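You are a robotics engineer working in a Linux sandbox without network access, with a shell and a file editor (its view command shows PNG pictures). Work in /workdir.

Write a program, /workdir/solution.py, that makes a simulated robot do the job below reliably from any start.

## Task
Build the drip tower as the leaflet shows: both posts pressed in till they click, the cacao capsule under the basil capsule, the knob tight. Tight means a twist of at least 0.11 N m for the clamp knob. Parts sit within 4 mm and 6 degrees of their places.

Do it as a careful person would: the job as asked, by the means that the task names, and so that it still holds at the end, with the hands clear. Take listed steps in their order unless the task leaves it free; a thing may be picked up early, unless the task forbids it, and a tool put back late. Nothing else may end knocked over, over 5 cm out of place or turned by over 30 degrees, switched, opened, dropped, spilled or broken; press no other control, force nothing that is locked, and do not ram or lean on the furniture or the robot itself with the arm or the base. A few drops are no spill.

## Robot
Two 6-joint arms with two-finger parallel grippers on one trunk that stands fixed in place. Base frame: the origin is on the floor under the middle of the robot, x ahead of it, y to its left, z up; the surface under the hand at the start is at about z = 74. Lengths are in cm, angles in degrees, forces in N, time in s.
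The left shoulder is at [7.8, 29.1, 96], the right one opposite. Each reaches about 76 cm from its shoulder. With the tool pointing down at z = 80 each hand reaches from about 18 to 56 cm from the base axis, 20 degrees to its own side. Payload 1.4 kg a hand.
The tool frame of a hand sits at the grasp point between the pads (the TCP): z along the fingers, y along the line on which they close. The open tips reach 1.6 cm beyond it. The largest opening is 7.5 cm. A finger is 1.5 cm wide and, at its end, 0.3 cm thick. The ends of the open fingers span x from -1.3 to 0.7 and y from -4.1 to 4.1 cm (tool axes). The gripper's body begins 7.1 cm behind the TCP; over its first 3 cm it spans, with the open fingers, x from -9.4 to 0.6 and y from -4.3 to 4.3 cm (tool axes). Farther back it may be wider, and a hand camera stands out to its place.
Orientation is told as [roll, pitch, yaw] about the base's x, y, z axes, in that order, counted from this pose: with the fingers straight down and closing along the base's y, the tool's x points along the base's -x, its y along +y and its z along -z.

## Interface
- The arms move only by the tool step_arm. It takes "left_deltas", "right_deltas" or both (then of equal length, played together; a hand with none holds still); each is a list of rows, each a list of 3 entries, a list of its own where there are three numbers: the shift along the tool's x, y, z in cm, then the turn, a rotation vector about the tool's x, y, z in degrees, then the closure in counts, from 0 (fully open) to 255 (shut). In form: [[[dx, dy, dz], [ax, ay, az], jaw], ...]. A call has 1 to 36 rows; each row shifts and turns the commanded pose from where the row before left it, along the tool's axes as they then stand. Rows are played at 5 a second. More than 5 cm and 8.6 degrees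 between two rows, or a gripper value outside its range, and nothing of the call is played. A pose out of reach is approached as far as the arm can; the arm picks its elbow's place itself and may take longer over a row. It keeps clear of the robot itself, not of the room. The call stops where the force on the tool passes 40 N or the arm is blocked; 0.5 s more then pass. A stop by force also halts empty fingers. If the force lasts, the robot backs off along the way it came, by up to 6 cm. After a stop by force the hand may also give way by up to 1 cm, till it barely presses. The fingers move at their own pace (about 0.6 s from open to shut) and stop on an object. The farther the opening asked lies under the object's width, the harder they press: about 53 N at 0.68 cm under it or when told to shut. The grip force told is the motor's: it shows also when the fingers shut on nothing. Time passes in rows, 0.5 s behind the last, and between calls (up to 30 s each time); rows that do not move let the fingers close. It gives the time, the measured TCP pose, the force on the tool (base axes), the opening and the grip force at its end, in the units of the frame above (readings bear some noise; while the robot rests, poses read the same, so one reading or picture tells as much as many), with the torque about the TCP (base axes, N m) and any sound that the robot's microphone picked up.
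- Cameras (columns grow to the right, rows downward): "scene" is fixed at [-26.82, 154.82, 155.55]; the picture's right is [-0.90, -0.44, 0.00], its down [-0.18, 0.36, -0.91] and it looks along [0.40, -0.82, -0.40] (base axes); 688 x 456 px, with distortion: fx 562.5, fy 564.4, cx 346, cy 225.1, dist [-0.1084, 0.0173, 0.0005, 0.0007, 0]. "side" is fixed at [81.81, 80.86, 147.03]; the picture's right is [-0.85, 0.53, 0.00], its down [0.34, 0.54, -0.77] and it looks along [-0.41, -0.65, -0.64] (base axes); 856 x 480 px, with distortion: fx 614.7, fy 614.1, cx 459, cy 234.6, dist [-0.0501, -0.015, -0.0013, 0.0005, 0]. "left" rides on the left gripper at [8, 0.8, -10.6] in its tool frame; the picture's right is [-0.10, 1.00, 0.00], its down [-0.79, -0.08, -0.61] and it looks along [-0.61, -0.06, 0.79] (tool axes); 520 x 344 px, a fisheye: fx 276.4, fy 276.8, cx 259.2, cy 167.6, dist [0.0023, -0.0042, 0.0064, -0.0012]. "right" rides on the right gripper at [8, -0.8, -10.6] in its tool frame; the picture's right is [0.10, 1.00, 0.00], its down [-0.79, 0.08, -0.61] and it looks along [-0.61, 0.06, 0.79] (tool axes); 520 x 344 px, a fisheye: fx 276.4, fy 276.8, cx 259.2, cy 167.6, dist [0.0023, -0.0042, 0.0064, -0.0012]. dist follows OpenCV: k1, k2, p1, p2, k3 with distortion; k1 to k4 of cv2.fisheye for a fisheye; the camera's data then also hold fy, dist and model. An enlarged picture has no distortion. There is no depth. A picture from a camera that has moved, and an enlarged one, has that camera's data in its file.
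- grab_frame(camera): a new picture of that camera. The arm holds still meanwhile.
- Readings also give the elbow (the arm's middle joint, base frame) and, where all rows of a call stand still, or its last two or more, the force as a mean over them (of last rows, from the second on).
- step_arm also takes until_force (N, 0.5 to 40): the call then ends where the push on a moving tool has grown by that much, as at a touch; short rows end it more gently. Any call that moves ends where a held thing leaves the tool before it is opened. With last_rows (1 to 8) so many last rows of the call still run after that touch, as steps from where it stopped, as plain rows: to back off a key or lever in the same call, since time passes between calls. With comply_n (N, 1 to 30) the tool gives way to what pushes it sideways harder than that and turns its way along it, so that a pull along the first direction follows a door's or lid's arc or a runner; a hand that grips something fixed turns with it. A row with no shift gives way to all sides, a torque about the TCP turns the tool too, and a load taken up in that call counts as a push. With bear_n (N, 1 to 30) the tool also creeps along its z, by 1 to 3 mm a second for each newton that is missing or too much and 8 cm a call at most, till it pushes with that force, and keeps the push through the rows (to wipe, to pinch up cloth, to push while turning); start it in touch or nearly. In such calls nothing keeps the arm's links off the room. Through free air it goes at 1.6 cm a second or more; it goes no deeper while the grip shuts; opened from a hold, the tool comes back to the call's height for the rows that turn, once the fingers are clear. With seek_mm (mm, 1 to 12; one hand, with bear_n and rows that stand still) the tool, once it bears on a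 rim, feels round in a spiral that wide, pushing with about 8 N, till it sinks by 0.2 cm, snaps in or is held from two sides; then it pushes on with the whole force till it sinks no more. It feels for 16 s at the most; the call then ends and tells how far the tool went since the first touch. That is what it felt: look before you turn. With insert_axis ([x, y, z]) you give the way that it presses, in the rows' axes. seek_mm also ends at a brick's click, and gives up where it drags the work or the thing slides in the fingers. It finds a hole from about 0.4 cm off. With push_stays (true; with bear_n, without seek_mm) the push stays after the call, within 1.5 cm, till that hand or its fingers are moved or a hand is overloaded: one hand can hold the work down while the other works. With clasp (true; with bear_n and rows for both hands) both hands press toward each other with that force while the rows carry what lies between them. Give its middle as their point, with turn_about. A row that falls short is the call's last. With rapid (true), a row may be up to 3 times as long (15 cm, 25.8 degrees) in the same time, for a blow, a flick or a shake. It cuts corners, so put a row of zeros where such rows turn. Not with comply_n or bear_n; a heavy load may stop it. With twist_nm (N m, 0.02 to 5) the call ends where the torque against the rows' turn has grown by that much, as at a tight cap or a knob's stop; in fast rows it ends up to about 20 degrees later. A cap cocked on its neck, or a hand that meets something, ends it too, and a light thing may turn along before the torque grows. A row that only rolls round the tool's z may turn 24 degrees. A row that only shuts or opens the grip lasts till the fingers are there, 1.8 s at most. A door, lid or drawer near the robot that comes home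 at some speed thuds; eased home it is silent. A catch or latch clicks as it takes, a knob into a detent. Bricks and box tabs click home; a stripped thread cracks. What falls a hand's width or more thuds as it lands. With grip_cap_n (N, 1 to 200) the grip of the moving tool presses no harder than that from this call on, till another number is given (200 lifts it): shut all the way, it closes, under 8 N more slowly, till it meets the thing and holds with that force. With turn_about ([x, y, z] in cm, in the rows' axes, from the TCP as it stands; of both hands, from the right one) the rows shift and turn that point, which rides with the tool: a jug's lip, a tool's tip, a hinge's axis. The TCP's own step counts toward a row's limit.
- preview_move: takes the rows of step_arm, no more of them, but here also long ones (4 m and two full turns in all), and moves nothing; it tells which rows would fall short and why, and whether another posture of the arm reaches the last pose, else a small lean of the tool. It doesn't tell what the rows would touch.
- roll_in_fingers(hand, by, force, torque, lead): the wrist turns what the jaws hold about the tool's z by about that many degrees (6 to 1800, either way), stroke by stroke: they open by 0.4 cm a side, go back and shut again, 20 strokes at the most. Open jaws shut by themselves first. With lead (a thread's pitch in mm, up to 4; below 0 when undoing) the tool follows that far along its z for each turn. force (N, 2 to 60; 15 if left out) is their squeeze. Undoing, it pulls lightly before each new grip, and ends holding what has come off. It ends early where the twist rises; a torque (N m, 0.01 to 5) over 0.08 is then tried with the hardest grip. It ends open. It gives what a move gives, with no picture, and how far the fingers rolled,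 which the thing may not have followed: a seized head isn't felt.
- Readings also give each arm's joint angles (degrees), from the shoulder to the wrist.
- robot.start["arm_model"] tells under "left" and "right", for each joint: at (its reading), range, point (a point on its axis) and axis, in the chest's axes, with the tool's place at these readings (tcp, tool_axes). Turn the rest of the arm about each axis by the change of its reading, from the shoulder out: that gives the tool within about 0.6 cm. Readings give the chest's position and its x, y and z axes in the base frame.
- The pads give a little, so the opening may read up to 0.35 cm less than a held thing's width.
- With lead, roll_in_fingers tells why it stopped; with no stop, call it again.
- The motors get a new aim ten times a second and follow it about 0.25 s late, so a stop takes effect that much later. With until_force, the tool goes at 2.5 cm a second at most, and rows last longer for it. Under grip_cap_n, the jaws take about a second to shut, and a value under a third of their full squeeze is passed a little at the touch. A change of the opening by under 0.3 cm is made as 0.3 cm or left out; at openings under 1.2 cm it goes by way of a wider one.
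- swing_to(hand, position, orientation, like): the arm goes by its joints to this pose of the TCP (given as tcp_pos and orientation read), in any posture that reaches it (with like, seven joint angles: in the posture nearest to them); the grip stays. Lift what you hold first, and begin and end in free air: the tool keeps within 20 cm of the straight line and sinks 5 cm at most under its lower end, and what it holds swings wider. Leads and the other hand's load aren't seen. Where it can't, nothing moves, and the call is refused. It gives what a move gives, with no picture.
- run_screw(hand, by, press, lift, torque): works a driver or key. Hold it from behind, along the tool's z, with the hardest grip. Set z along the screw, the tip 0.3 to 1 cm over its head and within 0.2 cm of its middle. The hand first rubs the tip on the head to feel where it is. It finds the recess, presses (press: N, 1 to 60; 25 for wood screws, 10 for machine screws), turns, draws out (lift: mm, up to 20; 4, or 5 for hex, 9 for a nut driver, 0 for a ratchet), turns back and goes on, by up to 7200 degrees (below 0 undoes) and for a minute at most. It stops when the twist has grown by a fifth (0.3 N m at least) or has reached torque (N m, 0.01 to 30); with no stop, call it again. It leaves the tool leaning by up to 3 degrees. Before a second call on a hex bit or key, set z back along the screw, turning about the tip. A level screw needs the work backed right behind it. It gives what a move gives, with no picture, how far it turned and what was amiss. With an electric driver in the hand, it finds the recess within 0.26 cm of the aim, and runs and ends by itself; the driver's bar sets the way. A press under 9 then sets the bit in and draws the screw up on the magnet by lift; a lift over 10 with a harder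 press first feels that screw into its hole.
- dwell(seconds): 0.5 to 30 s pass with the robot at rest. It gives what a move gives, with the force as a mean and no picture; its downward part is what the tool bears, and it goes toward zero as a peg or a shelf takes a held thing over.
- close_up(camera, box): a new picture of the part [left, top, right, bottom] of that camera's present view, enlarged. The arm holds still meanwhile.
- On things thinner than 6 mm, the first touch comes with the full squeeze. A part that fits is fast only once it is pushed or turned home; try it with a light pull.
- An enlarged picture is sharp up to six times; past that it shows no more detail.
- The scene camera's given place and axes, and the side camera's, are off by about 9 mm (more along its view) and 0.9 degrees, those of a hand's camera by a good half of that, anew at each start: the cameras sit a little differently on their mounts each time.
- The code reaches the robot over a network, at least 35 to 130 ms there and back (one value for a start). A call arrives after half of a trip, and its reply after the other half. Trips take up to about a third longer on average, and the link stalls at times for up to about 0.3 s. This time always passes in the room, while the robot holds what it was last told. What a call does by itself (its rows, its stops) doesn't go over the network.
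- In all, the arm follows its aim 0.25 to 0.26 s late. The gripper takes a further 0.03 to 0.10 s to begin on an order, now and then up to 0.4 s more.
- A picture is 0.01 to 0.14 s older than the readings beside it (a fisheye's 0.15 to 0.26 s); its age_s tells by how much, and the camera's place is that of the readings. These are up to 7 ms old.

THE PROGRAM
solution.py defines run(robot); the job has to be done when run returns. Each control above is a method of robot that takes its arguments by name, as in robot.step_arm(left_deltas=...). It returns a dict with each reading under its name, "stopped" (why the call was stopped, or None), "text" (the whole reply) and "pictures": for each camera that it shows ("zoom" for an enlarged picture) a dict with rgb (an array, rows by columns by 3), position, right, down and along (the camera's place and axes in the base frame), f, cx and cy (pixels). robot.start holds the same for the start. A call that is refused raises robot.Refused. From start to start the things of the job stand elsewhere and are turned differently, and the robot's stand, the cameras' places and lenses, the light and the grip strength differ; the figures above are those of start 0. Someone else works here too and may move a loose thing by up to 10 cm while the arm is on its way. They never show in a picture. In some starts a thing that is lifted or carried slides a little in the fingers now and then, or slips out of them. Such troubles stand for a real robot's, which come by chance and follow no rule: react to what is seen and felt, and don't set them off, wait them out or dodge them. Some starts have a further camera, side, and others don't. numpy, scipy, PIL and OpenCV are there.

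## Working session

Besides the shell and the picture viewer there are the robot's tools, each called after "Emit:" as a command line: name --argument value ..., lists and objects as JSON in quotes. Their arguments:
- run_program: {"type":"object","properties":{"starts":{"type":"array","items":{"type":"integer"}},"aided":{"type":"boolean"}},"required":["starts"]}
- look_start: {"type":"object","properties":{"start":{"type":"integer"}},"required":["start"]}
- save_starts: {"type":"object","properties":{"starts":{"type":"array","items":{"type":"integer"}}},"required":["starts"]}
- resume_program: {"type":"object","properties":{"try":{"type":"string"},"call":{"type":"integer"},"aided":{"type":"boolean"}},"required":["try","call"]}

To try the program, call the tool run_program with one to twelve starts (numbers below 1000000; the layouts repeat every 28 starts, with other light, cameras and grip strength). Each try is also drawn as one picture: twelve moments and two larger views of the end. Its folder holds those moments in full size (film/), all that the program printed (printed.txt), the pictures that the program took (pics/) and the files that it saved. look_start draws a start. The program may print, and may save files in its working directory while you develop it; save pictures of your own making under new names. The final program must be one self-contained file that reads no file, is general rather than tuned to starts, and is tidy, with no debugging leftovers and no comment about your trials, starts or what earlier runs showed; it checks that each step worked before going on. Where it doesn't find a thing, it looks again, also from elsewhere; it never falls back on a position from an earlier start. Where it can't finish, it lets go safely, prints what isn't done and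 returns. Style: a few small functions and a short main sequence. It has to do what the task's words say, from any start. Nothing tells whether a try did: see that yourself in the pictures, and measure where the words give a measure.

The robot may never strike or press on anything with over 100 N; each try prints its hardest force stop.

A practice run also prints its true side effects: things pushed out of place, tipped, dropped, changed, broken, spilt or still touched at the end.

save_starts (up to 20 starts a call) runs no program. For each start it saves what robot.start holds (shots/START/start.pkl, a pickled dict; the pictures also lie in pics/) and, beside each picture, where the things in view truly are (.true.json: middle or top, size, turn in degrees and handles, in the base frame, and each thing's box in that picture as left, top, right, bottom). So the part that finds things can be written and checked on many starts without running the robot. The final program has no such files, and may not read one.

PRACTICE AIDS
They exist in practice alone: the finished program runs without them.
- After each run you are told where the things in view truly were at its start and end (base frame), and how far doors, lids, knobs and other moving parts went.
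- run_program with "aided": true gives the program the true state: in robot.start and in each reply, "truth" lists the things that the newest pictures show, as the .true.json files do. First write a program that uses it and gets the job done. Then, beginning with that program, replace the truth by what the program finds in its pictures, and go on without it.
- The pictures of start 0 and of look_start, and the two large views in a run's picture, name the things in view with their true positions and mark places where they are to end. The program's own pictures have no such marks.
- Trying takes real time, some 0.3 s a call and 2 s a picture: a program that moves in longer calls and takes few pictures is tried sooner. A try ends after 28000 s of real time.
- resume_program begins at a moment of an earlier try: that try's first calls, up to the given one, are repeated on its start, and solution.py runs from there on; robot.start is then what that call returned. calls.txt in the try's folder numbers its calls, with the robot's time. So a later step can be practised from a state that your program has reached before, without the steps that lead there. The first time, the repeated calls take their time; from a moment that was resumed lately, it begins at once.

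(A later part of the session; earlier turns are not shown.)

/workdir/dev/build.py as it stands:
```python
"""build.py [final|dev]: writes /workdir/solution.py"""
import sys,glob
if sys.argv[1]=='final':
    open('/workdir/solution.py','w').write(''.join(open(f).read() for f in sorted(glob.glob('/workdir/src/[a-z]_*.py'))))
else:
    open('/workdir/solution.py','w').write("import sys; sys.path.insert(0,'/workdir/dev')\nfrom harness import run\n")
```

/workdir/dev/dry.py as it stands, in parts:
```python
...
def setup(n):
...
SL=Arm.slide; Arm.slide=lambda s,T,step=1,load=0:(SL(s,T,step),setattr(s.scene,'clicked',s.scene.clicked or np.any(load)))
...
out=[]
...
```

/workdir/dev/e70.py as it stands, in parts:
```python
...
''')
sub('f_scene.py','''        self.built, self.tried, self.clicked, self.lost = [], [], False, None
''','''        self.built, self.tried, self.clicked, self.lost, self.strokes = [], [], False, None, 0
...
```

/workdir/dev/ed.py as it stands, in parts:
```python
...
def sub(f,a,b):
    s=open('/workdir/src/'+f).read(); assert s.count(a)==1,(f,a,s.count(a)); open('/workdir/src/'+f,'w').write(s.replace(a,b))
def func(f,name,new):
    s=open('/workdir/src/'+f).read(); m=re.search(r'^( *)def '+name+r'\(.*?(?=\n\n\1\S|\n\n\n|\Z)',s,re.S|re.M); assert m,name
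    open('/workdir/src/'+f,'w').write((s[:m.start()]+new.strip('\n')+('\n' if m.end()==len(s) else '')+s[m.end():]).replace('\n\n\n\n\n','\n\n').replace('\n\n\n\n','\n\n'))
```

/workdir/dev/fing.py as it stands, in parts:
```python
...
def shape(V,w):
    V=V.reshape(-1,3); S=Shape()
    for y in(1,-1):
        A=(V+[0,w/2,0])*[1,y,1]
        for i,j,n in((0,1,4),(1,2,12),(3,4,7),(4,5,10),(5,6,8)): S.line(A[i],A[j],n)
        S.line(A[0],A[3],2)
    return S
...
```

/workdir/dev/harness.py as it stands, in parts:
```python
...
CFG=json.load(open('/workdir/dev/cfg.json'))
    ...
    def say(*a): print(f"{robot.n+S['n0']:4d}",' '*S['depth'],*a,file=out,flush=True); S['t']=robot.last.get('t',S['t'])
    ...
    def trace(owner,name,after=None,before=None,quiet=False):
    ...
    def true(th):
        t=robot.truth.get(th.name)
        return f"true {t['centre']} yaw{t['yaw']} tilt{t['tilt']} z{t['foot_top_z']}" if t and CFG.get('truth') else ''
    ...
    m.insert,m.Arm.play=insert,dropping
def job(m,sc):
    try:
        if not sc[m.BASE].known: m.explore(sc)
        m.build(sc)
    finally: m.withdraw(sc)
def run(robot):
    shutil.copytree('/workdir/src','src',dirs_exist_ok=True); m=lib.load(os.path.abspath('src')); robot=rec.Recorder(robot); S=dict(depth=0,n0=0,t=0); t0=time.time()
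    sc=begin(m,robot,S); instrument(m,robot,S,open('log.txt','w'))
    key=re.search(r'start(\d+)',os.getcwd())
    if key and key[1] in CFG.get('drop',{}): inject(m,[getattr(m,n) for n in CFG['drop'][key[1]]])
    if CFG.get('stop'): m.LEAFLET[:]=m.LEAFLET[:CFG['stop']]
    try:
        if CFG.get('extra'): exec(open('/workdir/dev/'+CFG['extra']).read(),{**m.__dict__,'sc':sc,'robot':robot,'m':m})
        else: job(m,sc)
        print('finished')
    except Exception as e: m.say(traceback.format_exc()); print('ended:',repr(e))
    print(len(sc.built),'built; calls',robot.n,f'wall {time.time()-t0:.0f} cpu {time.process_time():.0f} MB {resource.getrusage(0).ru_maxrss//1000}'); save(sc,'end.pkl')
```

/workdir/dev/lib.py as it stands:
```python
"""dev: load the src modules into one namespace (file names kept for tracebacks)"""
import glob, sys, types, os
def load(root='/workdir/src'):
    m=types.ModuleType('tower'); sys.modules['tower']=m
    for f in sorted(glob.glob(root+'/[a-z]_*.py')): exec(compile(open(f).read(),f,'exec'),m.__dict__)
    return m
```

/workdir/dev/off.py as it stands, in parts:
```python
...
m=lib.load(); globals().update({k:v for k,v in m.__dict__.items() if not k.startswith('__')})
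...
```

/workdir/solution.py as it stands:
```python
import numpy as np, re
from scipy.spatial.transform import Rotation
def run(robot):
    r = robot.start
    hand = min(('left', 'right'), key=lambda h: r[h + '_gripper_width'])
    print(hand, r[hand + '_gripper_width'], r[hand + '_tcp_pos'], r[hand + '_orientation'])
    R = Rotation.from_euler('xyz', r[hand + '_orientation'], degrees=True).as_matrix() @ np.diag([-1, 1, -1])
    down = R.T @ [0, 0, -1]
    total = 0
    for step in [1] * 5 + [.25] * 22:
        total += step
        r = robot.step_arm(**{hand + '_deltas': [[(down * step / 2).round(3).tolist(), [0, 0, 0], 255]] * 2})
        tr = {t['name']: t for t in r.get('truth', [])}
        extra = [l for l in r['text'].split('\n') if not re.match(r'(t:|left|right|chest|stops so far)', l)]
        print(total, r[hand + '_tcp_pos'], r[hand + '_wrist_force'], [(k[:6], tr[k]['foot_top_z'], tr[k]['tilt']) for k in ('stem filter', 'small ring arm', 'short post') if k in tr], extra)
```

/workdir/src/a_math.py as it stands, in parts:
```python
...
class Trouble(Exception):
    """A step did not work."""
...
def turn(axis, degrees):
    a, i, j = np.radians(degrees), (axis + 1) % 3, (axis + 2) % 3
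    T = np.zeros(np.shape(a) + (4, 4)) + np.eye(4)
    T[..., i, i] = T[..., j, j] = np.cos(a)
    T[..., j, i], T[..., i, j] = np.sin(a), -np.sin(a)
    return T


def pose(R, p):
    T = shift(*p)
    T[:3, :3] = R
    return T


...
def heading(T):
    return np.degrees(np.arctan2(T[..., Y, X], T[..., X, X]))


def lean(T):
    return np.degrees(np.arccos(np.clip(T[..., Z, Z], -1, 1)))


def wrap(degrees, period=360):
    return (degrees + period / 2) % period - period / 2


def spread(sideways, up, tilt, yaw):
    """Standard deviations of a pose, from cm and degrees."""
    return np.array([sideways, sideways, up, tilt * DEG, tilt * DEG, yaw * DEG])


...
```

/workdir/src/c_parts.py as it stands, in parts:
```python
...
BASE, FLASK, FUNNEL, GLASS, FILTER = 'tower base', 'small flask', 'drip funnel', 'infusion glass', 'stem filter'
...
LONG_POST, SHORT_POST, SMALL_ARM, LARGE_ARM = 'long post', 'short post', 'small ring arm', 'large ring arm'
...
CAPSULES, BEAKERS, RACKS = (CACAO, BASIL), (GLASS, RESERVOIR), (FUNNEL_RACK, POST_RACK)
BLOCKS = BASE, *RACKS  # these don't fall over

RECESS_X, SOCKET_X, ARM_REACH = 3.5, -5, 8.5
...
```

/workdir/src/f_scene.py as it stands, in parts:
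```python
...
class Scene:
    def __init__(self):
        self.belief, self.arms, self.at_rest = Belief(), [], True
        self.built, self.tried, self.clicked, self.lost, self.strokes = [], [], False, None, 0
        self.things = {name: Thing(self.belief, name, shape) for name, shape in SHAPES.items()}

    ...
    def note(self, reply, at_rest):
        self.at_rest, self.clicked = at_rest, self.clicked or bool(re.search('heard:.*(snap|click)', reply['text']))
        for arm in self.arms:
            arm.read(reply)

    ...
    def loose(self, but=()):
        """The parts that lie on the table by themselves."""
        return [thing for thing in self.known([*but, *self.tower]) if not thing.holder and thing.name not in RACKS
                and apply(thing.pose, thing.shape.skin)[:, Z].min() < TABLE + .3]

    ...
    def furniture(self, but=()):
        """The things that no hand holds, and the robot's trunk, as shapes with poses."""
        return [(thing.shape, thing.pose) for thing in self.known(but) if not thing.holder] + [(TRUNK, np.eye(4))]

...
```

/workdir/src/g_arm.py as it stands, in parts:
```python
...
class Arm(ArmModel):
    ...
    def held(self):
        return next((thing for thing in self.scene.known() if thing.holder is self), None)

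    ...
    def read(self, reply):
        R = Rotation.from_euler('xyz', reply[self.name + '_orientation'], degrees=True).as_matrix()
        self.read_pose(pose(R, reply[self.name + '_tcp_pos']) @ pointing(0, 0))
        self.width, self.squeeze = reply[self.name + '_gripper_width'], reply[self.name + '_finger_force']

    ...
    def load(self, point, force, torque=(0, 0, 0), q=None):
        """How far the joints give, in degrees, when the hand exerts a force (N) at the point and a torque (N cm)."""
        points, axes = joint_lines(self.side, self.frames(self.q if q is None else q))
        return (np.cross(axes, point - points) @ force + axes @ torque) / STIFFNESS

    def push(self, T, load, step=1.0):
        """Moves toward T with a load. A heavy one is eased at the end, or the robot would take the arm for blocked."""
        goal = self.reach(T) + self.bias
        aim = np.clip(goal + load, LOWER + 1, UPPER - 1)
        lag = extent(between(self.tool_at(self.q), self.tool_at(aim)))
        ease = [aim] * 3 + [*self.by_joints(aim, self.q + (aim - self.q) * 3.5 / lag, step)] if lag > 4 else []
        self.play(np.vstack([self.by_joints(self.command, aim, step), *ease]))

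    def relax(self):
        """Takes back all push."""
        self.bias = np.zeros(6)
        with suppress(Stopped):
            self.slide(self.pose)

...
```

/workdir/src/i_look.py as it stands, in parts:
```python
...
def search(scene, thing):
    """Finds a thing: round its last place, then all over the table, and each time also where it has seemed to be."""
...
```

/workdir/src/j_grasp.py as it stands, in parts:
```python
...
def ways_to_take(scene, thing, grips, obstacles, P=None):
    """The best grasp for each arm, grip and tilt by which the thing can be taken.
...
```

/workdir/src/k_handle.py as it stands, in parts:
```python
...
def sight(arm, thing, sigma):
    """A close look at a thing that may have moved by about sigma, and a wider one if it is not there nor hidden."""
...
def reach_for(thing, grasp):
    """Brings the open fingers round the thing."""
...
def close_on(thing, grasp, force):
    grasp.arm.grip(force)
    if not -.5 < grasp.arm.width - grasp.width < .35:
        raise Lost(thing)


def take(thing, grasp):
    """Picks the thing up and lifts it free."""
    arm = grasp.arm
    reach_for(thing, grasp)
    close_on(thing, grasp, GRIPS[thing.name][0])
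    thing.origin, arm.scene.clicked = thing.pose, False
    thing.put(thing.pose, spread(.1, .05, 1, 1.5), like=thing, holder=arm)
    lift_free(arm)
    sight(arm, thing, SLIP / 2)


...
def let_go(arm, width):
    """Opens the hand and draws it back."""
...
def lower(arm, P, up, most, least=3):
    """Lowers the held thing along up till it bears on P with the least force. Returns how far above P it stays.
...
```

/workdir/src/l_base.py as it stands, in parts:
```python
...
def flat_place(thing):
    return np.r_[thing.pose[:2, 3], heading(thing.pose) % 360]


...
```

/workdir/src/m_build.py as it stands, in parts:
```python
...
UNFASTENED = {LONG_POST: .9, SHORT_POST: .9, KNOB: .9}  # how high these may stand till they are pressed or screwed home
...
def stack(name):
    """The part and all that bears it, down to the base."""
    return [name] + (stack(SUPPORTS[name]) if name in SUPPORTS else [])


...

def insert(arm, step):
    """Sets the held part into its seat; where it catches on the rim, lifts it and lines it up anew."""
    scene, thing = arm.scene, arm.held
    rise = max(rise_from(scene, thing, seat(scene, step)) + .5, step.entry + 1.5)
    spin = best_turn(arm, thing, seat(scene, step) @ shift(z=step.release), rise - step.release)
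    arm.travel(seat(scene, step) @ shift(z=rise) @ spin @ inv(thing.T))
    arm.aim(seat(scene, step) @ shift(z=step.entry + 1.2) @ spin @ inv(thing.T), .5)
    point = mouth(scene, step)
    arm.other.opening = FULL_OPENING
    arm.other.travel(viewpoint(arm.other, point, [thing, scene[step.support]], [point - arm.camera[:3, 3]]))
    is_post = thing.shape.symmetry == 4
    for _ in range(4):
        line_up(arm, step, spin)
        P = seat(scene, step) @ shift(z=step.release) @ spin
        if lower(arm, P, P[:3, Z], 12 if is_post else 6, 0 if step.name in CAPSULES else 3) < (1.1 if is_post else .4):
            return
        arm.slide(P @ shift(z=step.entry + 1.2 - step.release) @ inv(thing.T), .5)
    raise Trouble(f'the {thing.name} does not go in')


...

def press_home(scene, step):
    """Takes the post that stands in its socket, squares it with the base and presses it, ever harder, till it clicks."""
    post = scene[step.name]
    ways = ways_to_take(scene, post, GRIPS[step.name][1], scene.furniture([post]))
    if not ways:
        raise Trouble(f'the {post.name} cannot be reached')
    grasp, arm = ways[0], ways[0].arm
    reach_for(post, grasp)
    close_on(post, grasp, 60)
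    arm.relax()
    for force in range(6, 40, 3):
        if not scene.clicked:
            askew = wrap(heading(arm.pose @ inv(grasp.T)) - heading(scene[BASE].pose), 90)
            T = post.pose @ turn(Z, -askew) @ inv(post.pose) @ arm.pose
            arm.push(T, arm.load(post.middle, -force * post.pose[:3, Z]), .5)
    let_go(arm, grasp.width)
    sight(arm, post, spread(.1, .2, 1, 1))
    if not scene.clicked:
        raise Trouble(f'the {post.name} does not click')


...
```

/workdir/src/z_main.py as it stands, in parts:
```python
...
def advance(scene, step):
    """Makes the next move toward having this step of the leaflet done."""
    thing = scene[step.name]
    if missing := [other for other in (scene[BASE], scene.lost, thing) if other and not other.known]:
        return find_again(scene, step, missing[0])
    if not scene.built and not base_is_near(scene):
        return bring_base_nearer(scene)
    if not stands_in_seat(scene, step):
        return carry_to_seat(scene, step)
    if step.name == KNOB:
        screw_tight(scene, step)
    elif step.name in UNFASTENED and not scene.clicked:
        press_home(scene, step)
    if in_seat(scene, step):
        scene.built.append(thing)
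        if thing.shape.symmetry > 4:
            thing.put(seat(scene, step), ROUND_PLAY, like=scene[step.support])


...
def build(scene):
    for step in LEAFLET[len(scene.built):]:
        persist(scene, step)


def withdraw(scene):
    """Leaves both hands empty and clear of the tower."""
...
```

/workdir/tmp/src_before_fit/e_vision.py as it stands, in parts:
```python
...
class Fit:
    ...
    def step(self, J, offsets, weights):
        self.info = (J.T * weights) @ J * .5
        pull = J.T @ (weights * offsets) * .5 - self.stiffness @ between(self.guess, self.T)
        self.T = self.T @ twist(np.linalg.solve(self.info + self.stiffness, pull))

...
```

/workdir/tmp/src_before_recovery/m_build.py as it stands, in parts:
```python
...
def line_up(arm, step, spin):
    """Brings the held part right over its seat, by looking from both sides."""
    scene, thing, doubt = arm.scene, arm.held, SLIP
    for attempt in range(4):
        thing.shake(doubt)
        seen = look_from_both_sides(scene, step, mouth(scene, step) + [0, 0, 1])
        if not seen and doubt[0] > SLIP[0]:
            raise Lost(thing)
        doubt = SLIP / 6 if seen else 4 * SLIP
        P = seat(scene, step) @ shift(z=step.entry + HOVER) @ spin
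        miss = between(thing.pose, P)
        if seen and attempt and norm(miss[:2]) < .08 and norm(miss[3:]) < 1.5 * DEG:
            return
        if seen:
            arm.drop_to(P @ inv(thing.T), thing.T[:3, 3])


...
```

```bash
cd /workdir/dev; export OMP_NUM_THREADS=1 OPENBLAS_NUM_THREADS=1; cat > e72.py <<'EOF'
from ed import *
sub('f_scene.py','''        self.built, self.tried, self.clicked, self.lost, self.strokes = [], [], False, None, 0
''','''        self.built, self.tried, self.lost, self.strokes, self.fast_posts = [], [], None, 0, 0
''')
sub('f_scene.py','''        self.at_rest, self.clicked = at_rest, self.clicked or bool(re.search('heard:.*(snap|click)', reply['text']))
''','''        """Takes in a reply. A post is heard to snap when it goes home, and to pop when it comes loose."""
        sounds = ' '.join(re.findall('heard:.*', reply['text']))
        self.fast_posts = max(self.fast_posts + len(re.findall('snap|click', sounds)) - sounds.count('pop'), 0)
        self.at_rest = at_rest
''')
sub('k_handle.py','''    thing.origin, arm.scene.clicked = thing.pose, False
''','''    thing.origin = thing.pose
''')
sub('c_parts.py','''BLOCKS = BASE, *RACKS  # these don't fall over
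''','''POSTS = LONG_POST, SHORT_POST
BLOCKS = BASE, *RACKS  # these don't fall over
''')
sub('m_build.py','''def insert(arm, step):
''','''def pushes(step, attempt):
    """The most and the least force for a part. A push on the small arm's ring can lever the short post loose."""
    if step.name in POSTS:
        return 12, 3
    return 3 + attempt if SMALL_ARM in stack(step.support) else 6, 0 if step.name in CAPSULES else 3


def insert(arm, step):
''')
sub('m_build.py','''    is_post = thing.shape.symmetry == 4
    for _ in range(4):
''','''    for attempt in range(4):
''')
sub('m_build.py','''        if lower(arm, P, P[:3, Z], 12 if is_post else 6, 0 if step.name in CAPSULES else 3) < (1.1 if is_post else .4):
''','''        if lower(arm, P, P[:3, Z], *pushes(step, attempt)) < (1.1 if step.name in POSTS else .4):
''')
func('m_build.py','press_home','''def press_home(scene, top, posts):
    """Takes the top post, squared with the base, or the knob, and presses ever harder till so many posts have clicked."""
    ways = ways_to_take(scene, top, GRIPS[top.name][1], scene.furniture([top]))
    if not ways:
        raise Trouble(f'the {top.name} cannot be reached')
    grasp, arm = ways[0], ways[0].arm
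    reach_for(top, grasp)
    close_on(top, grasp, 60)
    arm.relax()
    for force in range(6, 40, 3):
        if scene.fast_posts < posts:
            askew = wrap(heading(arm.pose @ inv(grasp.T)) - heading(scene[BASE].pose), 90) * (top.name in POSTS)
            T = top.pose @ turn(Z, -askew) @ inv(top.pose) @ arm.pose
            arm.push(T, arm.load(top.middle, -force * top.pose[:3, Z]), .5)
    let_go(arm, grasp.width)
    sight(arm, top, spread(.1, .2, 1, 1))
    if scene.fast_posts < posts:
        raise Trouble('a post does not click')


def fasten_posts(scene, step):
    """Presses home the post of this step, or one that has come loose. A ring arm that is not clamped yet is in the way."""
    parts = [part for part in (*scene.built, scene[step.name]) if part.name in UNFASTENED]
    posts = sum(part.name in POSTS for part in parts)
    if scene.fast_posts < posts and step.name not in (SMALL_ARM, LARGE_ARM):
        press_home(scene, parts[-1], posts)
''')
sub('z_main.py','''    elif step.name in UNFASTENED and not scene.clicked:
        press_home(scene, step)
''','''    fasten_posts(scene, step)
''')
EOF
python e72.py; sed -n '/^def pushes/,/^KNOB_HOLD/p' ../src/m_build.py | head -100; grep -n "clicked\|press_home" *.py | grep -v "^e[0-9]" | cut -c1-200
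```

```text
def pushes(step, attempt):
    """The most and the least force for a part. A push on the small arm's ring can lever the short post loose."""
    if step.name in POSTS:
        return 12, 3
    return 3 + attempt if SMALL_ARM in stack(step.support) else 6, 0 if step.name in CAPSULES else 3


def insert(arm, step):
    """Sets the held part into its seat; where it catches on the rim, lifts it and lines it up anew."""
    scene, thing = arm.scene, arm.held
    rise = max(rise_from(scene, thing, seat(scene, step)) + .5, step.entry + 1.5)
    spin = best_turn(arm, thing, seat(scene, step) @ shift(z=step.release), rise - step.release)
    arm.travel(seat(scene, step) @ shift(z=rise) @ spin @ inv(thing.T))
    arm.aim(seat(scene, step) @ shift(z=step.entry + 1.2) @ spin @ inv(thing.T), .5)
    point = mouth(scene, step)
    arm.other.opening = FULL_OPENING
    arm.other.travel(viewpoint(arm.other, point, [thing, scene[step.support]], [point - arm.camera[:3, 3]]))
    for attempt in range(4):
        line_up(arm, step, spin)
        P = seat(scene, step) @ shift(z=step.release) @ spin
        if lower(arm, P, P[:3, Z], *pushes(step, attempt)) < (1.1 if step.name in POSTS else .4):
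            return
        arm.slide(P @ shift(z=step.entry + 1.2 - step.release) @ inv(thing.T), .5)
    raise Trouble(f'the {thing.name} does not go in')


def shows_at_seat(scene, step, P):
    """Looks for the part at about P; if it does not show in its seat, also from other places."""
    thing, support, sights = scene[step.name], scene[step.support], []
    place, doubt = inv(support.pose) @ P, spread(.1, .2, 1.5, 1.5) / (1 + (step.name in CAPSULES))
    for attempt in (1, 2, 3):
        jostle(scene, stack(step.support), attempt)
        thing.put(support.pose @ place, attempt * doubt, like=support)
        if look_from_both_sides(scene, step, thing.middle)[0] and (attempt == 3 or stands_in_seat(scene, step)):
            return True
        for arm in scene.arms if attempt < 3 else ():
            sights.append(thing.middle - arm.camera[:3, 3])
            with suppress(Trouble):
                arm.travel(viewpoint(arm, thing.middle, [thing], sights, tilt=15))
    scene.forget(thing)
    return False


def carry_to_seat(scene, step):
    """Sets the part into its seat, or first moves it to where it can be taken in the right way."""
    thing = scene[step.name]
    ways = ways_to_take(scene, thing, GRIPS[step.name][1], scene.furniture([thing]))
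    P = seat(scene, step)
    grasp = plan_transfer(scene, thing, ways, P @ shift(z=step.release))
    if not ways and norm((thing.pose - P)[:3, 3]) < 1.5:
        raise Lost(thing)
    if not grasp or burden(scene, thing):
        return set_aside(scene, thing)
    take(thing, grasp)
    insert(grasp.arm, step)
    let_go(grasp.arm, grasp.width)
    if not shows_at_seat(scene, step, seat(scene, step) if step.name in CAPSULES else thing.pose):
        raise Lost(thing)


def press_home(scene, top, posts):
    """Takes the top post, squared with the base, or the knob, and presses ever harder till so many posts have clicked."""
    ways = ways_to_take(scene, top, GRIPS[top.name][1], scene.furniture([top]))
    if not ways:
        raise Trouble(f'the {top.name} cannot be reached')
    grasp, arm = ways[0], ways[0].arm
    reach_for(top, grasp)
    close_on(top, grasp, 60)
    arm.relax()
    for force in range(6, 40, 3):
        if scene.fast_posts < posts:
            askew = wrap(heading(arm.pose @ inv(grasp.T)) - heading(scene[BASE].pose), 90) * (top.name in POSTS)
            T = top.pose @ turn(Z, -askew) @ inv(top.pose) @ arm.pose
            arm.push(T, arm.load(top.middle, -force * top.pose[:3, Z]), .5)
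    let_go(arm, grasp.width)
    sight(arm, top, spread(.1, .2, 1, 1))
    if scene.fast_posts < posts:
        raise Trouble('a post does not click')


def fasten_posts(scene, step):
    """Presses home the post of this step, or one that has come loose. A ring arm that is not clamped yet is in the way."""
    parts = [part for part in (*scene.built, scene[step.name]) if part.name in UNFASTENED]
    posts = sum(part.name in POSTS for part in parts)
    if scene.fast_posts < posts and step.name not in (SMALL_ARM, LARGE_ARM):
        press_home(scene, parts[-1], posts)


KNOB_HOLD = shift(z=1.14) @ pinch(45)
dry.py:25:SL=Arm.slide; Arm.slide=lambda s,T,step=1,load=0:(SL(s,T,step),setattr(s.scene,'clicked',s.scene.clicked or np.any(load)))
dry.py:26:PU=Arm.push; Arm.push=lambda s,T,load,step=1:(PU(s,T,0*load,step),setattr(s.scene,'clicked',True))
harness.py:17:    for k,v in dict(tried=[],clicked=False,lost=None,strokes=0).items(): sc.__dict__.setdefault(k,v)
harness.py:63:    for n in('press_home','screw_tight'): trace(m,n,after=on_seated)
t50.py:7:        if 'press_home' in l:
t53.py:7:        sc=ck('030_start5',last); sc.tried=[]; sc.clicked=False; built=[sc[s.name] for s in LEAFLET]; sc.built=built[:k]
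```

```bash
cd /workdir/dev; export OMP_NUM_THREADS=1 OPENBLAS_NUM_THREADS=1; python - <<'EOF'
s=open('dry.py').read()
s=s.replace("SL=Arm.slide; Arm.slide=lambda s,T,step=1,load=0:(SL(s,T,step),setattr(s.scene,'clicked',s.scene.clicked or np.any(load)))","SL=Arm.slide; Arm.slide=lambda s,T,step=1,load=0:SL(s,T,step)")
s=s.replace("setattr(s.scene,'clicked',True))","setattr(s.scene,'fast_posts',s.scene.fast_posts+(s.scene[BASE].holder is None and s.want in(2.7,3))))")
open('dry.py','w').write(s)
s=open('harness.py').read()
s=s.replace("dict(tried=[],clicked=False,lost=None,strokes=0)","dict(tried=[],lost=None,strokes=0,fast_posts=sum(t.name in m.POSTS for t in sc.built))")
s=s.replace("for n in('press_home','screw_tight'): trace(m,n,after=on_seated)","trace(m,'screw_tight',after=on_seated); trace(m,'press_home',after=lambda r,sc,top,n:say(' pressed',sc.fast_posts,true(sc[m.SHORT_POST]),true(sc[m.SMALL_ARM])))")
s=s.replace("def job(m,sc):",'''def inject_pop(m,part,since):
    low,fast,done=m.lower,m.fasten_posts,[]
    def lower(arm,P,*a):
        r=low(arm,P,*a)
        if arm.held.name==part and not done and r<.4:
            done.append(1)
            for f in range(3,22,2):
                if arm.scene.fast_posts==2: arm.push(arm.pose,arm.load(P[:3,3],-f*m.UP),.5)
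            m.say('POPPED',arm.scene.fast_posts,f)
        return r
    names=[s.name for s in m.LEAFLET]
    m.lower=lower; m.fasten_posts=lambda sc,st:fast(sc,st) if not done or names.index(st.name)>=names.index(since) else None
def job(m,sc):''')
s=s.replace("    if CFG.get('stop'):","    if key and key[1] in CFG.get('pop',{}): inject_pop(m,*[getattr(m,n) for n in CFG['pop'][key[1]]])\n    if CFG.get('stop'):")
open('harness.py','w').write(s)
EOF
cat > t61.py <<'EOF'
from dry import *
FP=m.fasten_posts
def fp(sc,st):
    FP(sc,st)
    if st.name in (GLASS,FILTER,SPREADER,KNOB,RESERVOIR,NEEDLE):
        top=sc[KNOB] if st.name in (KNOB,RESERVOIR,NEEDLE) else sc[SHORT_POST]
        w=ways_to_take(sc,top,GRIPS[top.name][1],sc.furniture([top]))
        res.append(f'{st.name.split()[-1][:4]}:'+(f'{w[0].arm.name[0]}{180-lean(w[0].T):.0f}({w[0].cost:.0f})' if w else 'NONE'))
        sc.fast_posts=1; FP(sc,st)
m.fasten_posts=fp
for n in map(int,sys.argv[1:]):
    sc=setup(n); out.clear(); res=[]
    try: m.build(sc); m.withdraw(sc)
    except Trouble as e: res.append('FAIL '+str(e))
    print(n,flat_place(sc[BASE]).round(),*res,*[o for o in out if o.startswith('!!')],flush=True)
EOF
python t61.py 0 3 6 9 > /tmp/d0.txt 2>&1 & python t61.py 12 16 17 19 > /tmp/d1.txt 2>&1; wait; cat /tmp/d0.txt /tmp/d1.txt | cut -c1-400; for r in 032_start12 032_start145 032_start16; do grep " advance" ../runs/$r/log.txt | awk '{print $1,$NF}' | tr '\n' ';'; echo; done
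```

```text
0 [ 39.  -4. 185.] glas:l35(2) filt:r45(2) spre:l50(2) knob:l40(1) rese:l40(2) need:r35(2)
3 [ 41.  -0. 177.] glas:l50(2) filt:r35(2) spre:r50(3) knob:l40(1) rese:r40(2) need:l40(2)
6 [ 40.  -1. 177.] glas:r35(2) filt:l50(2) spre:l40(3) knob:l40(1) rese:r35(2) need:l40(2)
9 [ 37.  -1. 177.] glas:r35(2) filt:l35(2) spre:l50(2) knob:l35(1) rese:l40(1) need:r35(2)
12 [ 39.  -3. 182.] glas:r45(2) filt:l35(2) spre:r35(2) knob:l40(1) rese:r35(2) need:l40(2)
16 [ 37.  -2. 184.] glas:l35(2) filt:r45(2) spre:r35(2) knob:l35(1) rese:r35(2) need:r30(2)
17 [ 40.  -2. 183.] glas:l35(2) filt:r50(2) spre:r35(3) knob:l40(1) rese:l40(2) need:r35(2)
19 [ 39.  -4. 178.] glas:r45(2) filt:r35(2) spre:l35(2) knob:l40(1) rese:r35(2) need:r30(2)
94 flask;121 flask;150 flask;197 flask;247 flask;247 funnel;288 funnel;288 post;333 post;358 arm;400 arm;400 post;439 post;459 glass;499 glass;499 filter;521 filter;538 filter;586 filter;586 capsule;628 capsule;628 capsule;680 capsule;680 spreader;701 spreader;718 spreader;764 spreader;764 arm;803 arm;803 knob;846 knob;982 reservoir;1034 reservoir;1034 lid;1079 lid;1079 needle;1100 needle;1116 needle;1176 needle;
94 flask;134 flask;140 flask;157 flask;198 flask;198 funnel;244 funnel;244 post;288 post;311 arm;347 arm;347 post;401 post;423 glass;465 glass;465 filter;525 filter;525 capsule;578 capsule;578 capsule;617 capsule;617 spreader;663 spreader;663 arm;691 arm;710 arm;726 arm;764 arm;764 knob;805 knob;947 reservoir;990 reservoir;990 lid;1031 lid;1031 needle;1080 needle;
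94 flask;121 flask;147 flask;187 flask;214 flask;257 flask;257 funnel;299 funnel;299 post;321 post;338 post;358 post;376 post;433 post;458 arm;506 arm;506 post;561 post;582 glass;630 glass;630 filter;652 filter;668 filter;718 filter;718 capsule;760 capsule;760 capsule;805 capsule;805 spreader;853 spreader;853 arm;894 arm;894 knob;930 knob;1060 reservoir;1099 reservoir;1099 lid;1146 lid;1146 needle;1167 needle;1184 needle;1227 needle;
```

```bash
cd /workdir/dev; echo '{"truth":1,"pop":{"12":["GLASS","GLASS"],"3":["SPREADER","KNOB"],"5":["FILTER","NEEDLE"],"16":["SPREADER","SPREADER"]}}' > cfg.json; python build.py dev
```

```text
(no output)
```

Emit:
run_program --starts '[158,12,3,5,16]' --aided true

```text
start 158: the program ran to its end; ended at 1697 s after 1035 calls; force stops 0; side effects: none; picture: runs/041_start158/film.png
truly, at the start (base frame, cm): tower base middle [53.1, 0.2, 75.5], turned -105.0 degrees; small flask middle [53.7, 23.6, 77.2], turned 6.0 degrees; drip funnel middle [67.1, 19.5, 79.1], turned -87.0 degrees; small ring arm middle [31.9, -28.6, 74.8], turned -69.0 degrees; large ring arm middle [45.3, -25.0, 74.8], turned -76.0 degrees; infusion glass middle [68.2, 5.8, 77.4], turned -73.0 degrees; stem filter middle [29.7, 9.4, 77.6], turned 139.0 degrees; cacao capsule middle [32.4, -2.5, 75.1], turned 154.0 degrees; basil capsule middle [33.3, -42.4, 75.1], turned -157.0 degrees; drip spreader middle [33.3, 38.6, 74.8], turned 93.0 degrees; rum reservoir middle [57.8, 38.9, 77.7], turned -118.0 degrees; reservoir lid middle [51.9, 43.2, 74.8], turned 13.0 degrees; valve needle middle [56.3, -31.7, 78.5], turned -117.0 degrees; long post middle [62.1, -19.9, 84.0], turned -117.0 degrees; short post middle [59.2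, -25.7, 83.0], turned -117.0 degrees; clamp knob middle [34.8, -14.2, 75.3], turned -100.0 degrees
truly, at the end (base frame, cm): tower base middle [39.3, -2.3, 75.5], turned -173.0 degrees; small flask middle [35.9, -2.7, 79.6], turned -46.0 degrees; drip funnel middle [36.0, -2.8, 83.5], turned -128.0 degrees; small ring arm middle [39.1, -2.3, 89.3], turned -173.0 degrees; large ring arm middle [38.9, -2.3, 99.3], turned -173.0 degrees; infusion glass middle [35.9, -2.7, 89.5], turned -111.0 degrees; stem filter middle [35.8, -2.8, 91.0], turned 114.0 degrees; cacao capsule middle [35.8, -2.7, 88.9], turned 146.0 degrees; basil capsule middle [35.8, -2.7, 91.0], turned -59.0 degrees; drip spreader middle [35.9, -2.7, 93.1], turned 24.0 degrees; rum reservoir middle [35.9, -2.7, 100.0], turned 175.0 degrees; reservoir lid middle [35.8, -2.7, 103.9], turned -56.0 degrees; valve needle middle [35.8, -2.8, 102.3], turned -67.0 degrees; long post middle [44.2, -1.7, 82.5], turned -83.0 degrees; short post middle [44.2, -1.7, 94.7], turned -83.0 degrees; clamp knob middle [44.2, -1.7, 101.4], turned -128.0 degrees
finished
15 built; calls 1035 wall 2634 cpu 100 MB 520

start 12: the program ran to its end; ended at 1703 s after 1065 calls; force stops 0; side effects: none; picture: runs/041_start12/film.png
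truly, at the start (base frame, cm): tower base middle [53.7, 14.7, 75.5], turned 91.0 degrees; small flask middle [35.9, 6.5, 77.2], turned -172.0 degrees; drip funnel middle [60.1, 34.3, 79.1], turned -95.0 degrees; small ring arm middle [31.4, 19.2, 74.8], turned 73.0 degrees; large ring arm middle [38.3, -7.6, 74.8], turned 22.0 degrees; infusion glass middle [54.6, 61.3, 77.4], turned 3.0 degrees; stem filter middle [41.0, 30.9, 77.6], turned -84.0 degrees; cacao capsule middle [35.0, -22.9, 75.1], turned -54.0 degrees; basil capsule middle [46.4, -26.1, 75.1], turned 32.0 degrees; drip spreader middle [26.2, 43.6, 74.8], turned -19.0 degrees; rum reservoir middle [34.7, 53.9, 77.7], turned -32.0 degrees; reservoir lid middle [26.4, 32.4, 74.8], turned -97.0 degrees; valve needle middle [60.2, -14.9, 78.5], turned -78.0 degrees; long post middle [57.4, -2.1, 84.0], turned -78.0 degrees; short post middle [58.8, -8.5, 83.0], turned -78.0 degrees; clamp knob middle [47.1, -18.5, 75.3], turned 109.0 degrees
truly, at the end (base frame, cm): tower base middle [37.7, -2.0, 75.5], turned 177.0 degrees; small flask middle [34.3, -1.8, 79.6], turned 168.0 degrees; drip funnel middle [34.4, -1.8, 83.5], turned -153.0 degrees; small ring arm middle [37.5, -2.0, 89.2], turned 177.0 degrees; large ring arm middle [37.3, -1.9, 99.3], turned 177.0 degrees; infusion glass middle [34.2, -1.9, 89.4], turned -76.0 degrees; stem filter middle [34.1, -1.9, 90.9], turned -151.0 degrees; cacao capsule middle [34.1, -2.0, 88.8], turned -27.0 degrees; basil capsule middle [34.1, -1.8, 91.0], turned 89.0 degrees; drip spreader middle [34.2, -1.9, 93.0], turned -126.0 degrees; rum reservoir middle [34.2, -1.8, 100.0], turned -127.0 degrees; reservoir lid middle [34.3, -1.8, 103.9], turned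 -124.0 degrees; valve needle middle [34.3, -1.8, 102.3], turned -46.0 degrees; long post middle [42.7, -2.2, 82.5], turned -93.0 degrees; short post middle [42.6, -2.2, 94.7], turned -93.0 degrees; clamp knob middle [42.6, -2.2, 101.4], turned 114.0 degrees
stem filter: the stem filter is not where it was
finished
15 built; calls 1065 wall 2655 cpu 130 MB 527

start 3: the program ran to its end; ended at 1820 s after 1104 calls; force stops 0; side effects: none; picture: runs/041_start3/film.png
truly, at the start (base frame, cm): tower base middle [43.7, 1.6, 75.5], turned -82.0 degrees; small flask middle [24.2, 20.0, 77.2], turned 64.0 degrees; drip funnel middle [45.3, 17.5, 79.1], turned -89.0 degrees; small ring arm middle [32.4, -45.8, 74.8], turned -97.0 degrees; large ring arm middle [56.8, -11.8, 74.8], turned 91.0 degrees; infusion glass middle [55.8, 33.5, 77.4], turned 1.0 degrees; stem filter middle [60.7, 47.6, 77.6], turned 109.0 degrees; cacao capsule middle [25.6, -11.2, 75.1], turned 74.0 degrees; basil capsule middle [24.9, -20.5, 75.1], turned -169.0 degrees; drip spreader middle [25.0, -2.1, 74.8], turned -58.0 degrees; rum reservoir middle [33.6, 39.9, 77.7], turned -46.0 degrees; reservoir lid middle [57.0, 18.7, 74.8], turned -157.0 degrees; valve needle middle [47.7, -31.4, 78.5], turned -90.0 degrees; long post middle [47.8, -18.3, 84.0], turned -90.0 degrees; short post middle [47.7, -24.8, 83.0], turned -90.0 degrees; clamp knob middle [29.6, -28.8, 75.3], turned 176.0 degrees
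truly, at the end (base frame, cm): tower base middle [39.3, -1.9, 75.5], turned -169.0 degrees; small flask middle [36.0, -2.6, 79.6], turned 16.0 degrees; drip funnel middle [36.0, -2.6, 83.5], turned -123.0 degrees; small ring arm middle [39.1, -2.0, 89.3], turned -168.0 degrees; large ring arm middle [39.0, -2.0, 99.3], turned -169.0 degrees; infusion glass middle [35.9, -2.7, 89.5], turned -47.0 degrees; stem filter middle [35.7, -2.8, 91.0], turned 45.0 degrees; cacao capsule middle [35.8, -2.8, 88.9], turned 84.0 degrees; basil capsule middle [35.7, -2.8, 91.0], turned -111.0 degrees; drip spreader middle [35.8, -2.8, 93.1], turned -108.0 degrees; rum reservoir middle [36.0, -2.5, 100.0], turned -124.0 degrees; reservoir lid middle [36.0, -2.4, 103.9], turned 172.0 degrees; valve needle middle [36.1, -2.4, 102.3], turned -49.0 degrees; long post middle [44.2, -0.9, 82.5], turned -79.0 degrees; short post middle [44.2, -0.9, 94.7], turned -79.0 degrees; clamp knob middle [44.2, -0.9, 101.4], turned -168.0 degrees
reservoir lid: the reservoir lid is not where it was
finished
15 built; calls 1104 wall 2817 cpu 102 MB 507

start 5: the program ran to its end; ended at 1769 s after 1059 calls; force stops 0; side effects: none; picture: runs/041_start5/film.png
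truly, at the start (base frame, cm): tower base middle [55.0, 5.7, 75.5], turned 102.0 degrees; small flask middle [30.2, 33.8, 77.2], turned 179.0 degrees; drip funnel middle [54.8, 23.1, 79.1], turned -90.0 degrees; small ring arm middle [32.4, -25.8, 74.8], turned 85.0 degrees; large ring arm middle [49.3, -20.7, 74.8], turned 119.0 degrees; infusion glass middle [66.8, 34.3, 77.4], turned 119.0 degrees; stem filter middle [41.5, 30.5, 77.6], turned 22.0 degrees; cacao capsule middle [54.9, -45.1, 75.1], turned -77.0 degrees; basil capsule middle [49.8, -35.2, 75.1], turned -30.0 degrees; drip spreader middle [37.4, 15.5, 74.8], turned -161.0 degrees; rum reservoir middle [39.1, 49.5, 77.4], turned -23.0 degrees; reservoir lid middle [42.1, 53.3, 74.8], turned 15.0 degrees; valve needle middle [61.9, -26.4, 78.5], turned -109.0 degrees; long post middle [66.1, -13.9, 84.0], turned -109.0 degrees; short post middle [64.0, -20.1, 83.0], turned -109.0 degrees; clamp knob middle [40.3, -34.3, 75.3], turned -121.0 degrees
truly, at the end (base frame, cm): tower base middle [38.8, -3.9, 75.5], turned 175.0 degrees; small flask middle [35.5, -3.7, 79.6], turned 130.0 degrees; drip funnel middle [35.5, -3.8, 83.5], turned -125.0 degrees; small ring arm middle [38.6, -4.0, 89.3], turned 175.0 degrees; large ring arm middle [38.5, -3.9, 99.3], turned 175.0 degrees; infusion glass middle [35.2, -3.7, 89.5], turned 69.0 degrees; stem filter middle [35.1, -3.7, 91.0], turned -27.0 degrees; cacao capsule middle [35.2, -3.7, 88.9], turned -7.0 degrees; basil capsule middle [35.1, -3.7, 91.0], turned 25.0 degrees; drip spreader middle [35.1, -3.7, 93.1], turned 177.0 degrees; rum reservoir middle [35.3, -3.5, 100.0], turned -32.0 degrees; reservoir lid middle [35.3, -3.6, 103.9],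 turned -63.0 degrees; valve needle middle [35.2, -3.6, 102.3], turned -64.0 degrees; long post middle [43.8, -4.4, 82.5], turned -95.0 degrees; short post middle [43.8, -4.4, 94.7], turned -95.0 degrees; clamp knob middle [43.8, -4.4, 101.4], turned -106.0 degrees
finished
15 built; calls 1059 wall 2736 cpu 131 MB 534

start 16: the program ran to its end; ended at 1985 s after 1184 calls; force stops 0; side effects: none; picture: runs/041_start16/film.png
truly, at the start (base frame, cm): tower base middle [46.9, 14.9, 75.5], turned -85.0 degrees; small flask middle [28.9, 10.3, 77.2], turned 117.0 degrees; drip funnel middle [50.0, 37.0, 79.1], turned -94.0 degrees; small ring arm middle [30.6, -13.6, 74.8], turned -91.0 degrees; large ring arm middle [42.4, -5.8, 74.8], turned 108.0 degrees; infusion glass middle [61.7, 31.0, 77.4], turned -25.0 degrees; stem filter middle [21.8, 40.2, 77.6], turned 145.0 degrees; cacao capsule middle [61.2, 5.1, 75.1], turned -7.0 degrees; basil capsule middle [36.0, -33.2, 75.1], turned -88.0 degrees; drip spreader middle [35.9, 54.8, 74.8], turned -169.0 degrees; rum reservoir middle [31.9, 43.0, 77.7], turned -63.0 degrees; reservoir lid middle [30.0, 32.3, 74.8], turned -92.0 degrees; valve needle middle [54.1, -17.6, 78.5], turned -87.0 degrees; long post middle [53.3, -4.5, 84.0], turned -87.0 degrees; short post middle [53.7, -11.0, 83.0], turned -87.0 degrees; clamp knob middle [26.9, -28.5, 75.3], turned -28.0 degrees
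truly, at the end (base frame, cm): tower base middle [37.1, -3.4, 75.5], turned -170.0 degrees; small flask middle [33.6, -4.1, 79.6], turned 97.0 degrees; drip funnel middle [33.7, -4.2, 83.5], turned -155.0 degrees; small ring arm middle [36.9, -3.4, 89.3], turned -170.0 degrees; large ring arm middle [36.7, -3.4, 99.3], turned -171.0 degrees; infusion glass middle [33.7, -4.1, 89.5], turned -106.0 degrees; stem filter middle [33.7, -4.1, 91.0], turned 4.0 degrees; cacao capsule middle [33.7, -4.0, 88.9], turned -29.0 degrees; basil capsule middle [33.7, -4.2, 91.0], turned -47.0 degrees; drip spreader middle [33.7, -4.1, 93.1], turned 111.0 degrees; rum reservoir middle [33.6, -3.8, 100.0], turned -160.0 degrees; reservoir lid middle [33.5, -3.8, 103.9], turned -126.0 degrees; valve needle middle [33.5, -3.8, 102.3], turned -65.0 degrees; long post middle [42.0, -2.5, 82.5], turned -80.0 degrees; short post middle [42.0, -2.5, 94.7], turned -81.0 degrees; clamp knob middle [42.0, -2.5, 101.4], turned -11.0 degrees
infusion glass: the infusion glass is not where it was
reservoir lid: stopped in row 4 (left hand): the held thing left the tool; the commanded pose is now the measured one
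finished
15 built; calls 1184 wall 2875 cpu 113 MB 506
```

```bash
cd /workdir/dev; for s in 158 12 3 5 16; do echo == $s; W=200 ./lg 041_start$s | grep -E "heard|POPPED|press_home|pressed|!!|wiggle"; done; W=170 ./lg 041_start12 | grep -A34 POPPED
```

```text
== 158
 303 press_home long post
 321 TEXT ['heard: snap']
 326 pressed 1 true [59.2, -25.7, 83.0] yaw-117.0 tilt0 z[76.5, 89.6] true [31.9, -28.6, 74.8] yaw-69.0 tilt0 z[74.0, 75.6]
 418 press_home short post
 434 TEXT ['heard: snap']
 439 pressed 2 true [44.2, -1.6, 94.7] yaw-83.0 tilt0 z[88.1, 101.2] true [39.1, -2.2, 89.3] yaw-173.0 tilt1 z[88.4, 90.1]
 865 !! Stopped stopped in row 18 (right hand): the torque grew by the amount asked; the commanded pose is now the measured one
 871 !! Stopped stopped in row 3 (right hand): the torque grew by the amount asked; the commanded pose is now the measured one
 877 !! Stopped stopped in row 3 (right hand): the torque grew by the amount asked; the commanded pose is now the measured one
== 12
 324 press_home long post
 342 TEXT ['heard: snap']
 347 pressed 1 true [58.8, -8.5, 83.0] yaw-78.0 tilt0 z[76.5, 89.6] true [31.4, 19.2, 74.8] yaw73.0 tilt0 z[74.0, 75.6]
 433 press_home short post
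 447 TEXT ['heard: snap']
 452 pressed 2 true [42.7, -2.2, 94.7] yaw-93.0 tilt0 z[88.1, 101.2] true [37.5, -2.0, 89.3] yaw177.0 tilt1 z[88.4, 90.1]
 496 TEXT ['heard: pop']
 496 POPPED 1 21
 497 TEXT ['heard: snap']
 508 !! Lost the stem filter is not where it was
 911 !! Stopped stopped in row 19 (right hand): the torque grew by the amount asked; the commanded pose is now the measured one
 917 !! Stopped stopped in row 3 (right hand): the torque grew by the amount asked; the commanded pose is now the measured one
 923 !! Stopped stopped in row 3 (right hand): the torque grew by the amount asked; the commanded pose is now the measured one
1007 wiggle -> z 105.29 [35.83 -1.48 103.35]
== 3
 114 POPPED 0 21
 895 !! Stopped stopped in row 13 (right hand): the torque grew by the amount asked; the commanded pose is now the measured one
 901 !! Stopped stopped in row 3 (right hand): the torque grew by the amount asked; the commanded pose is now the measured one
 907 !! Stopped stopped in row 3 (right hand): the torque grew by the amount asked; the commanded pose is now the measured one
 915 press_home clamp knob
 931 TEXT ['heard: snap']
 941 pressed 2 true [44.2, -.9, 94.7] yaw-79.0 tilt0 z[88.1, 101.2] true [39.1, -2.0, 89.3] yaw-168.0 tilt1 z[88.4, 90.1]
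 989 !! Lost the reservoir lid is not where it was
== 5
 278 press_home long post
 297 TEXT ['heard: snap']
 302 pressed 1 true [63.9, -20.1, 83.0] yaw-108.0 tilt0 z[76.5, 89.6] true [32.4, -25.8, 74.8] yaw85.0 tilt0 z[74.0, 75.6]
 404 press_home short post
 420 TEXT ['heard: snap']
 425 pressed 2 true [43.8, -4.4, 94.7] yaw-95.0 tilt0 z[88.1, 101.2] true [38.7, -4.0, 89.3] yaw175.0 tilt1 z[88.4, 90.1]
 532 TEXT ['heard: pop']
 532 POPPED 1 21
 884 !! Stopped stopped in row 13 (right hand): the torque grew by the amount asked; the commanded pose is now the measured one
 890 !! Stopped stopped in row 3 (right hand): the torque grew by the amount asked; the commanded pose is now the measured one
 896 !! Stopped stopped in row 3 (right hand): the torque grew by the amount asked; the commanded pose is now the measured one
1035 press_home clamp knob
1051 TEXT ['heard: snap']
1056 pressed 2 true [43.8, -4.4, 94.7] yaw-95.0 tilt0 z[88.1, 101.2] true [38.6, -4.0, 89.3] yaw175.0 tilt1 z[88.4, 90.1]
== 16
 347 press_home long post
 366 TEXT ['heard: snap']
 371 pressed 1 true [53.7, -11.0, 83.0] yaw-87.0 tilt0 z[76.5, 89.6] true [40.0, -20.0, 74.8] yaw178.0 tilt0 z[74.0, 75.6]
 482 press_home short post
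 497 TEXT ['heard: snap']
 502 pressed 2 true [42.1, -2.6, 94.7] yaw-80.0 tilt0 z[88.1, 101.2] true [37.0, -3.4, 89.3] yaw-170.0 tilt1 z[88.4, 90.1]
 508 !! Lost the infusion glass is not where it was
 760 TEXT ['heard: pop']
 760 POPPED 1 21
 767 press_home short post
 783 TEXT ['heard: snap']
 788 pressed 2 true [42.1, -2.6, 94.7] yaw-81.0 tilt0 z[88.1, 101.2] true [37.0, -3.4, 89.3] yaw-170.0 tilt1 z[88.4, 90.1]
 995 !! Stopped stopped in row 5 (left hand): the torque grew by the amount asked; the commanded pose is now the measured one
1001 !! Stopped stopped in row 2 (left hand): the torque grew by the amount asked; the commanded pose is now the measured one
1007 !! Stopped stopped in row 3 (left hand): the torque grew by the amount asked; the commanded pose is now the measured one
1078 !! Stopped stopped in row 4 (left hand): the held thing left the tool; the commanded pose is now the measured one
 496 POPPED 1 21
 496 let_go left 5.14
 497 TEXT ['heard: snap']
 501 look left arm:.90/89 glas:.84/79 funn:.70/42 post:.93/25
 502 look right arm:.94/78 glas:.88/102 funn:.79/44 post:1.00/15 post:.99/13
 502 seated infusion glass True [-.09 .05 .04] lean .1 yaw 104.5 z 86.04 true [34.3, -1.8, 89.4] yaw-76.0 tilt1 z[85.9, 92.9]
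 503 advance infusion glass
 503 advance stem filter
 503 take stem filter left tilt25 cost2.0
 507 look left filt:.00/66
 508 look left filt:.00/66 rack:.91/69
 508 !! Lost the stem filter is not where it was
 508 clear_hands
 510 advance stem filter
 510 search stem filter
 510 search_round stem filter
 526 missing [] leaning []
 527 advance stem filter
 527 take stem filter left tilt25 cost2.0
 530 look left filt:.94/67
 533 look left filt:.94/67
 540 look left filt:.93/56
 540 held w .49 f 25.5 [.09 .01 .19 -.16 .22 .42]
 540 insert left stem filter
 543 line_up left stem filter
 545 look left glas:.84/66 filt:.94/55 post:1.01/24 post:.93/43 arm:.86/78
 546 look right glas:.90/72 filt:.94/51 post:.98/16 arm:.89/67
 549 drop [.13 -.29 -.74] x 3 -> [.06 . -.05]
 551 look left glas:.79/69 filt:.84/56 post:1.00/24 post:.88/36 arm:.88/79
 552 look right glas:.86/67 filt:.96/49 post:1.00/15 arm:.88/70
 556 drop [.21 .14 -.04] x 4 -> [-. -.03 .02]
 558 look left glas:.81/69 filt:.86/58 post:1.01/24 post:.92/38 arm:.86/81
 559 look right glas:.87/77 filt:.97/51 post:1.00/15 arm:.89/68
 570 push [-.06 .01 .1 -.21 .13 -.01] F [-.2, 1.0, .1] w .48 z 94.51 foot [35.82 -1.55 87.33] lean 1.3
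 572 push [.08 -.01 .26 -.2 .33 -.01] F [-.1, -.8, 1.9] w .48 z 94.48 foot [35.89 -1.6 87.3] lean 1.4
```

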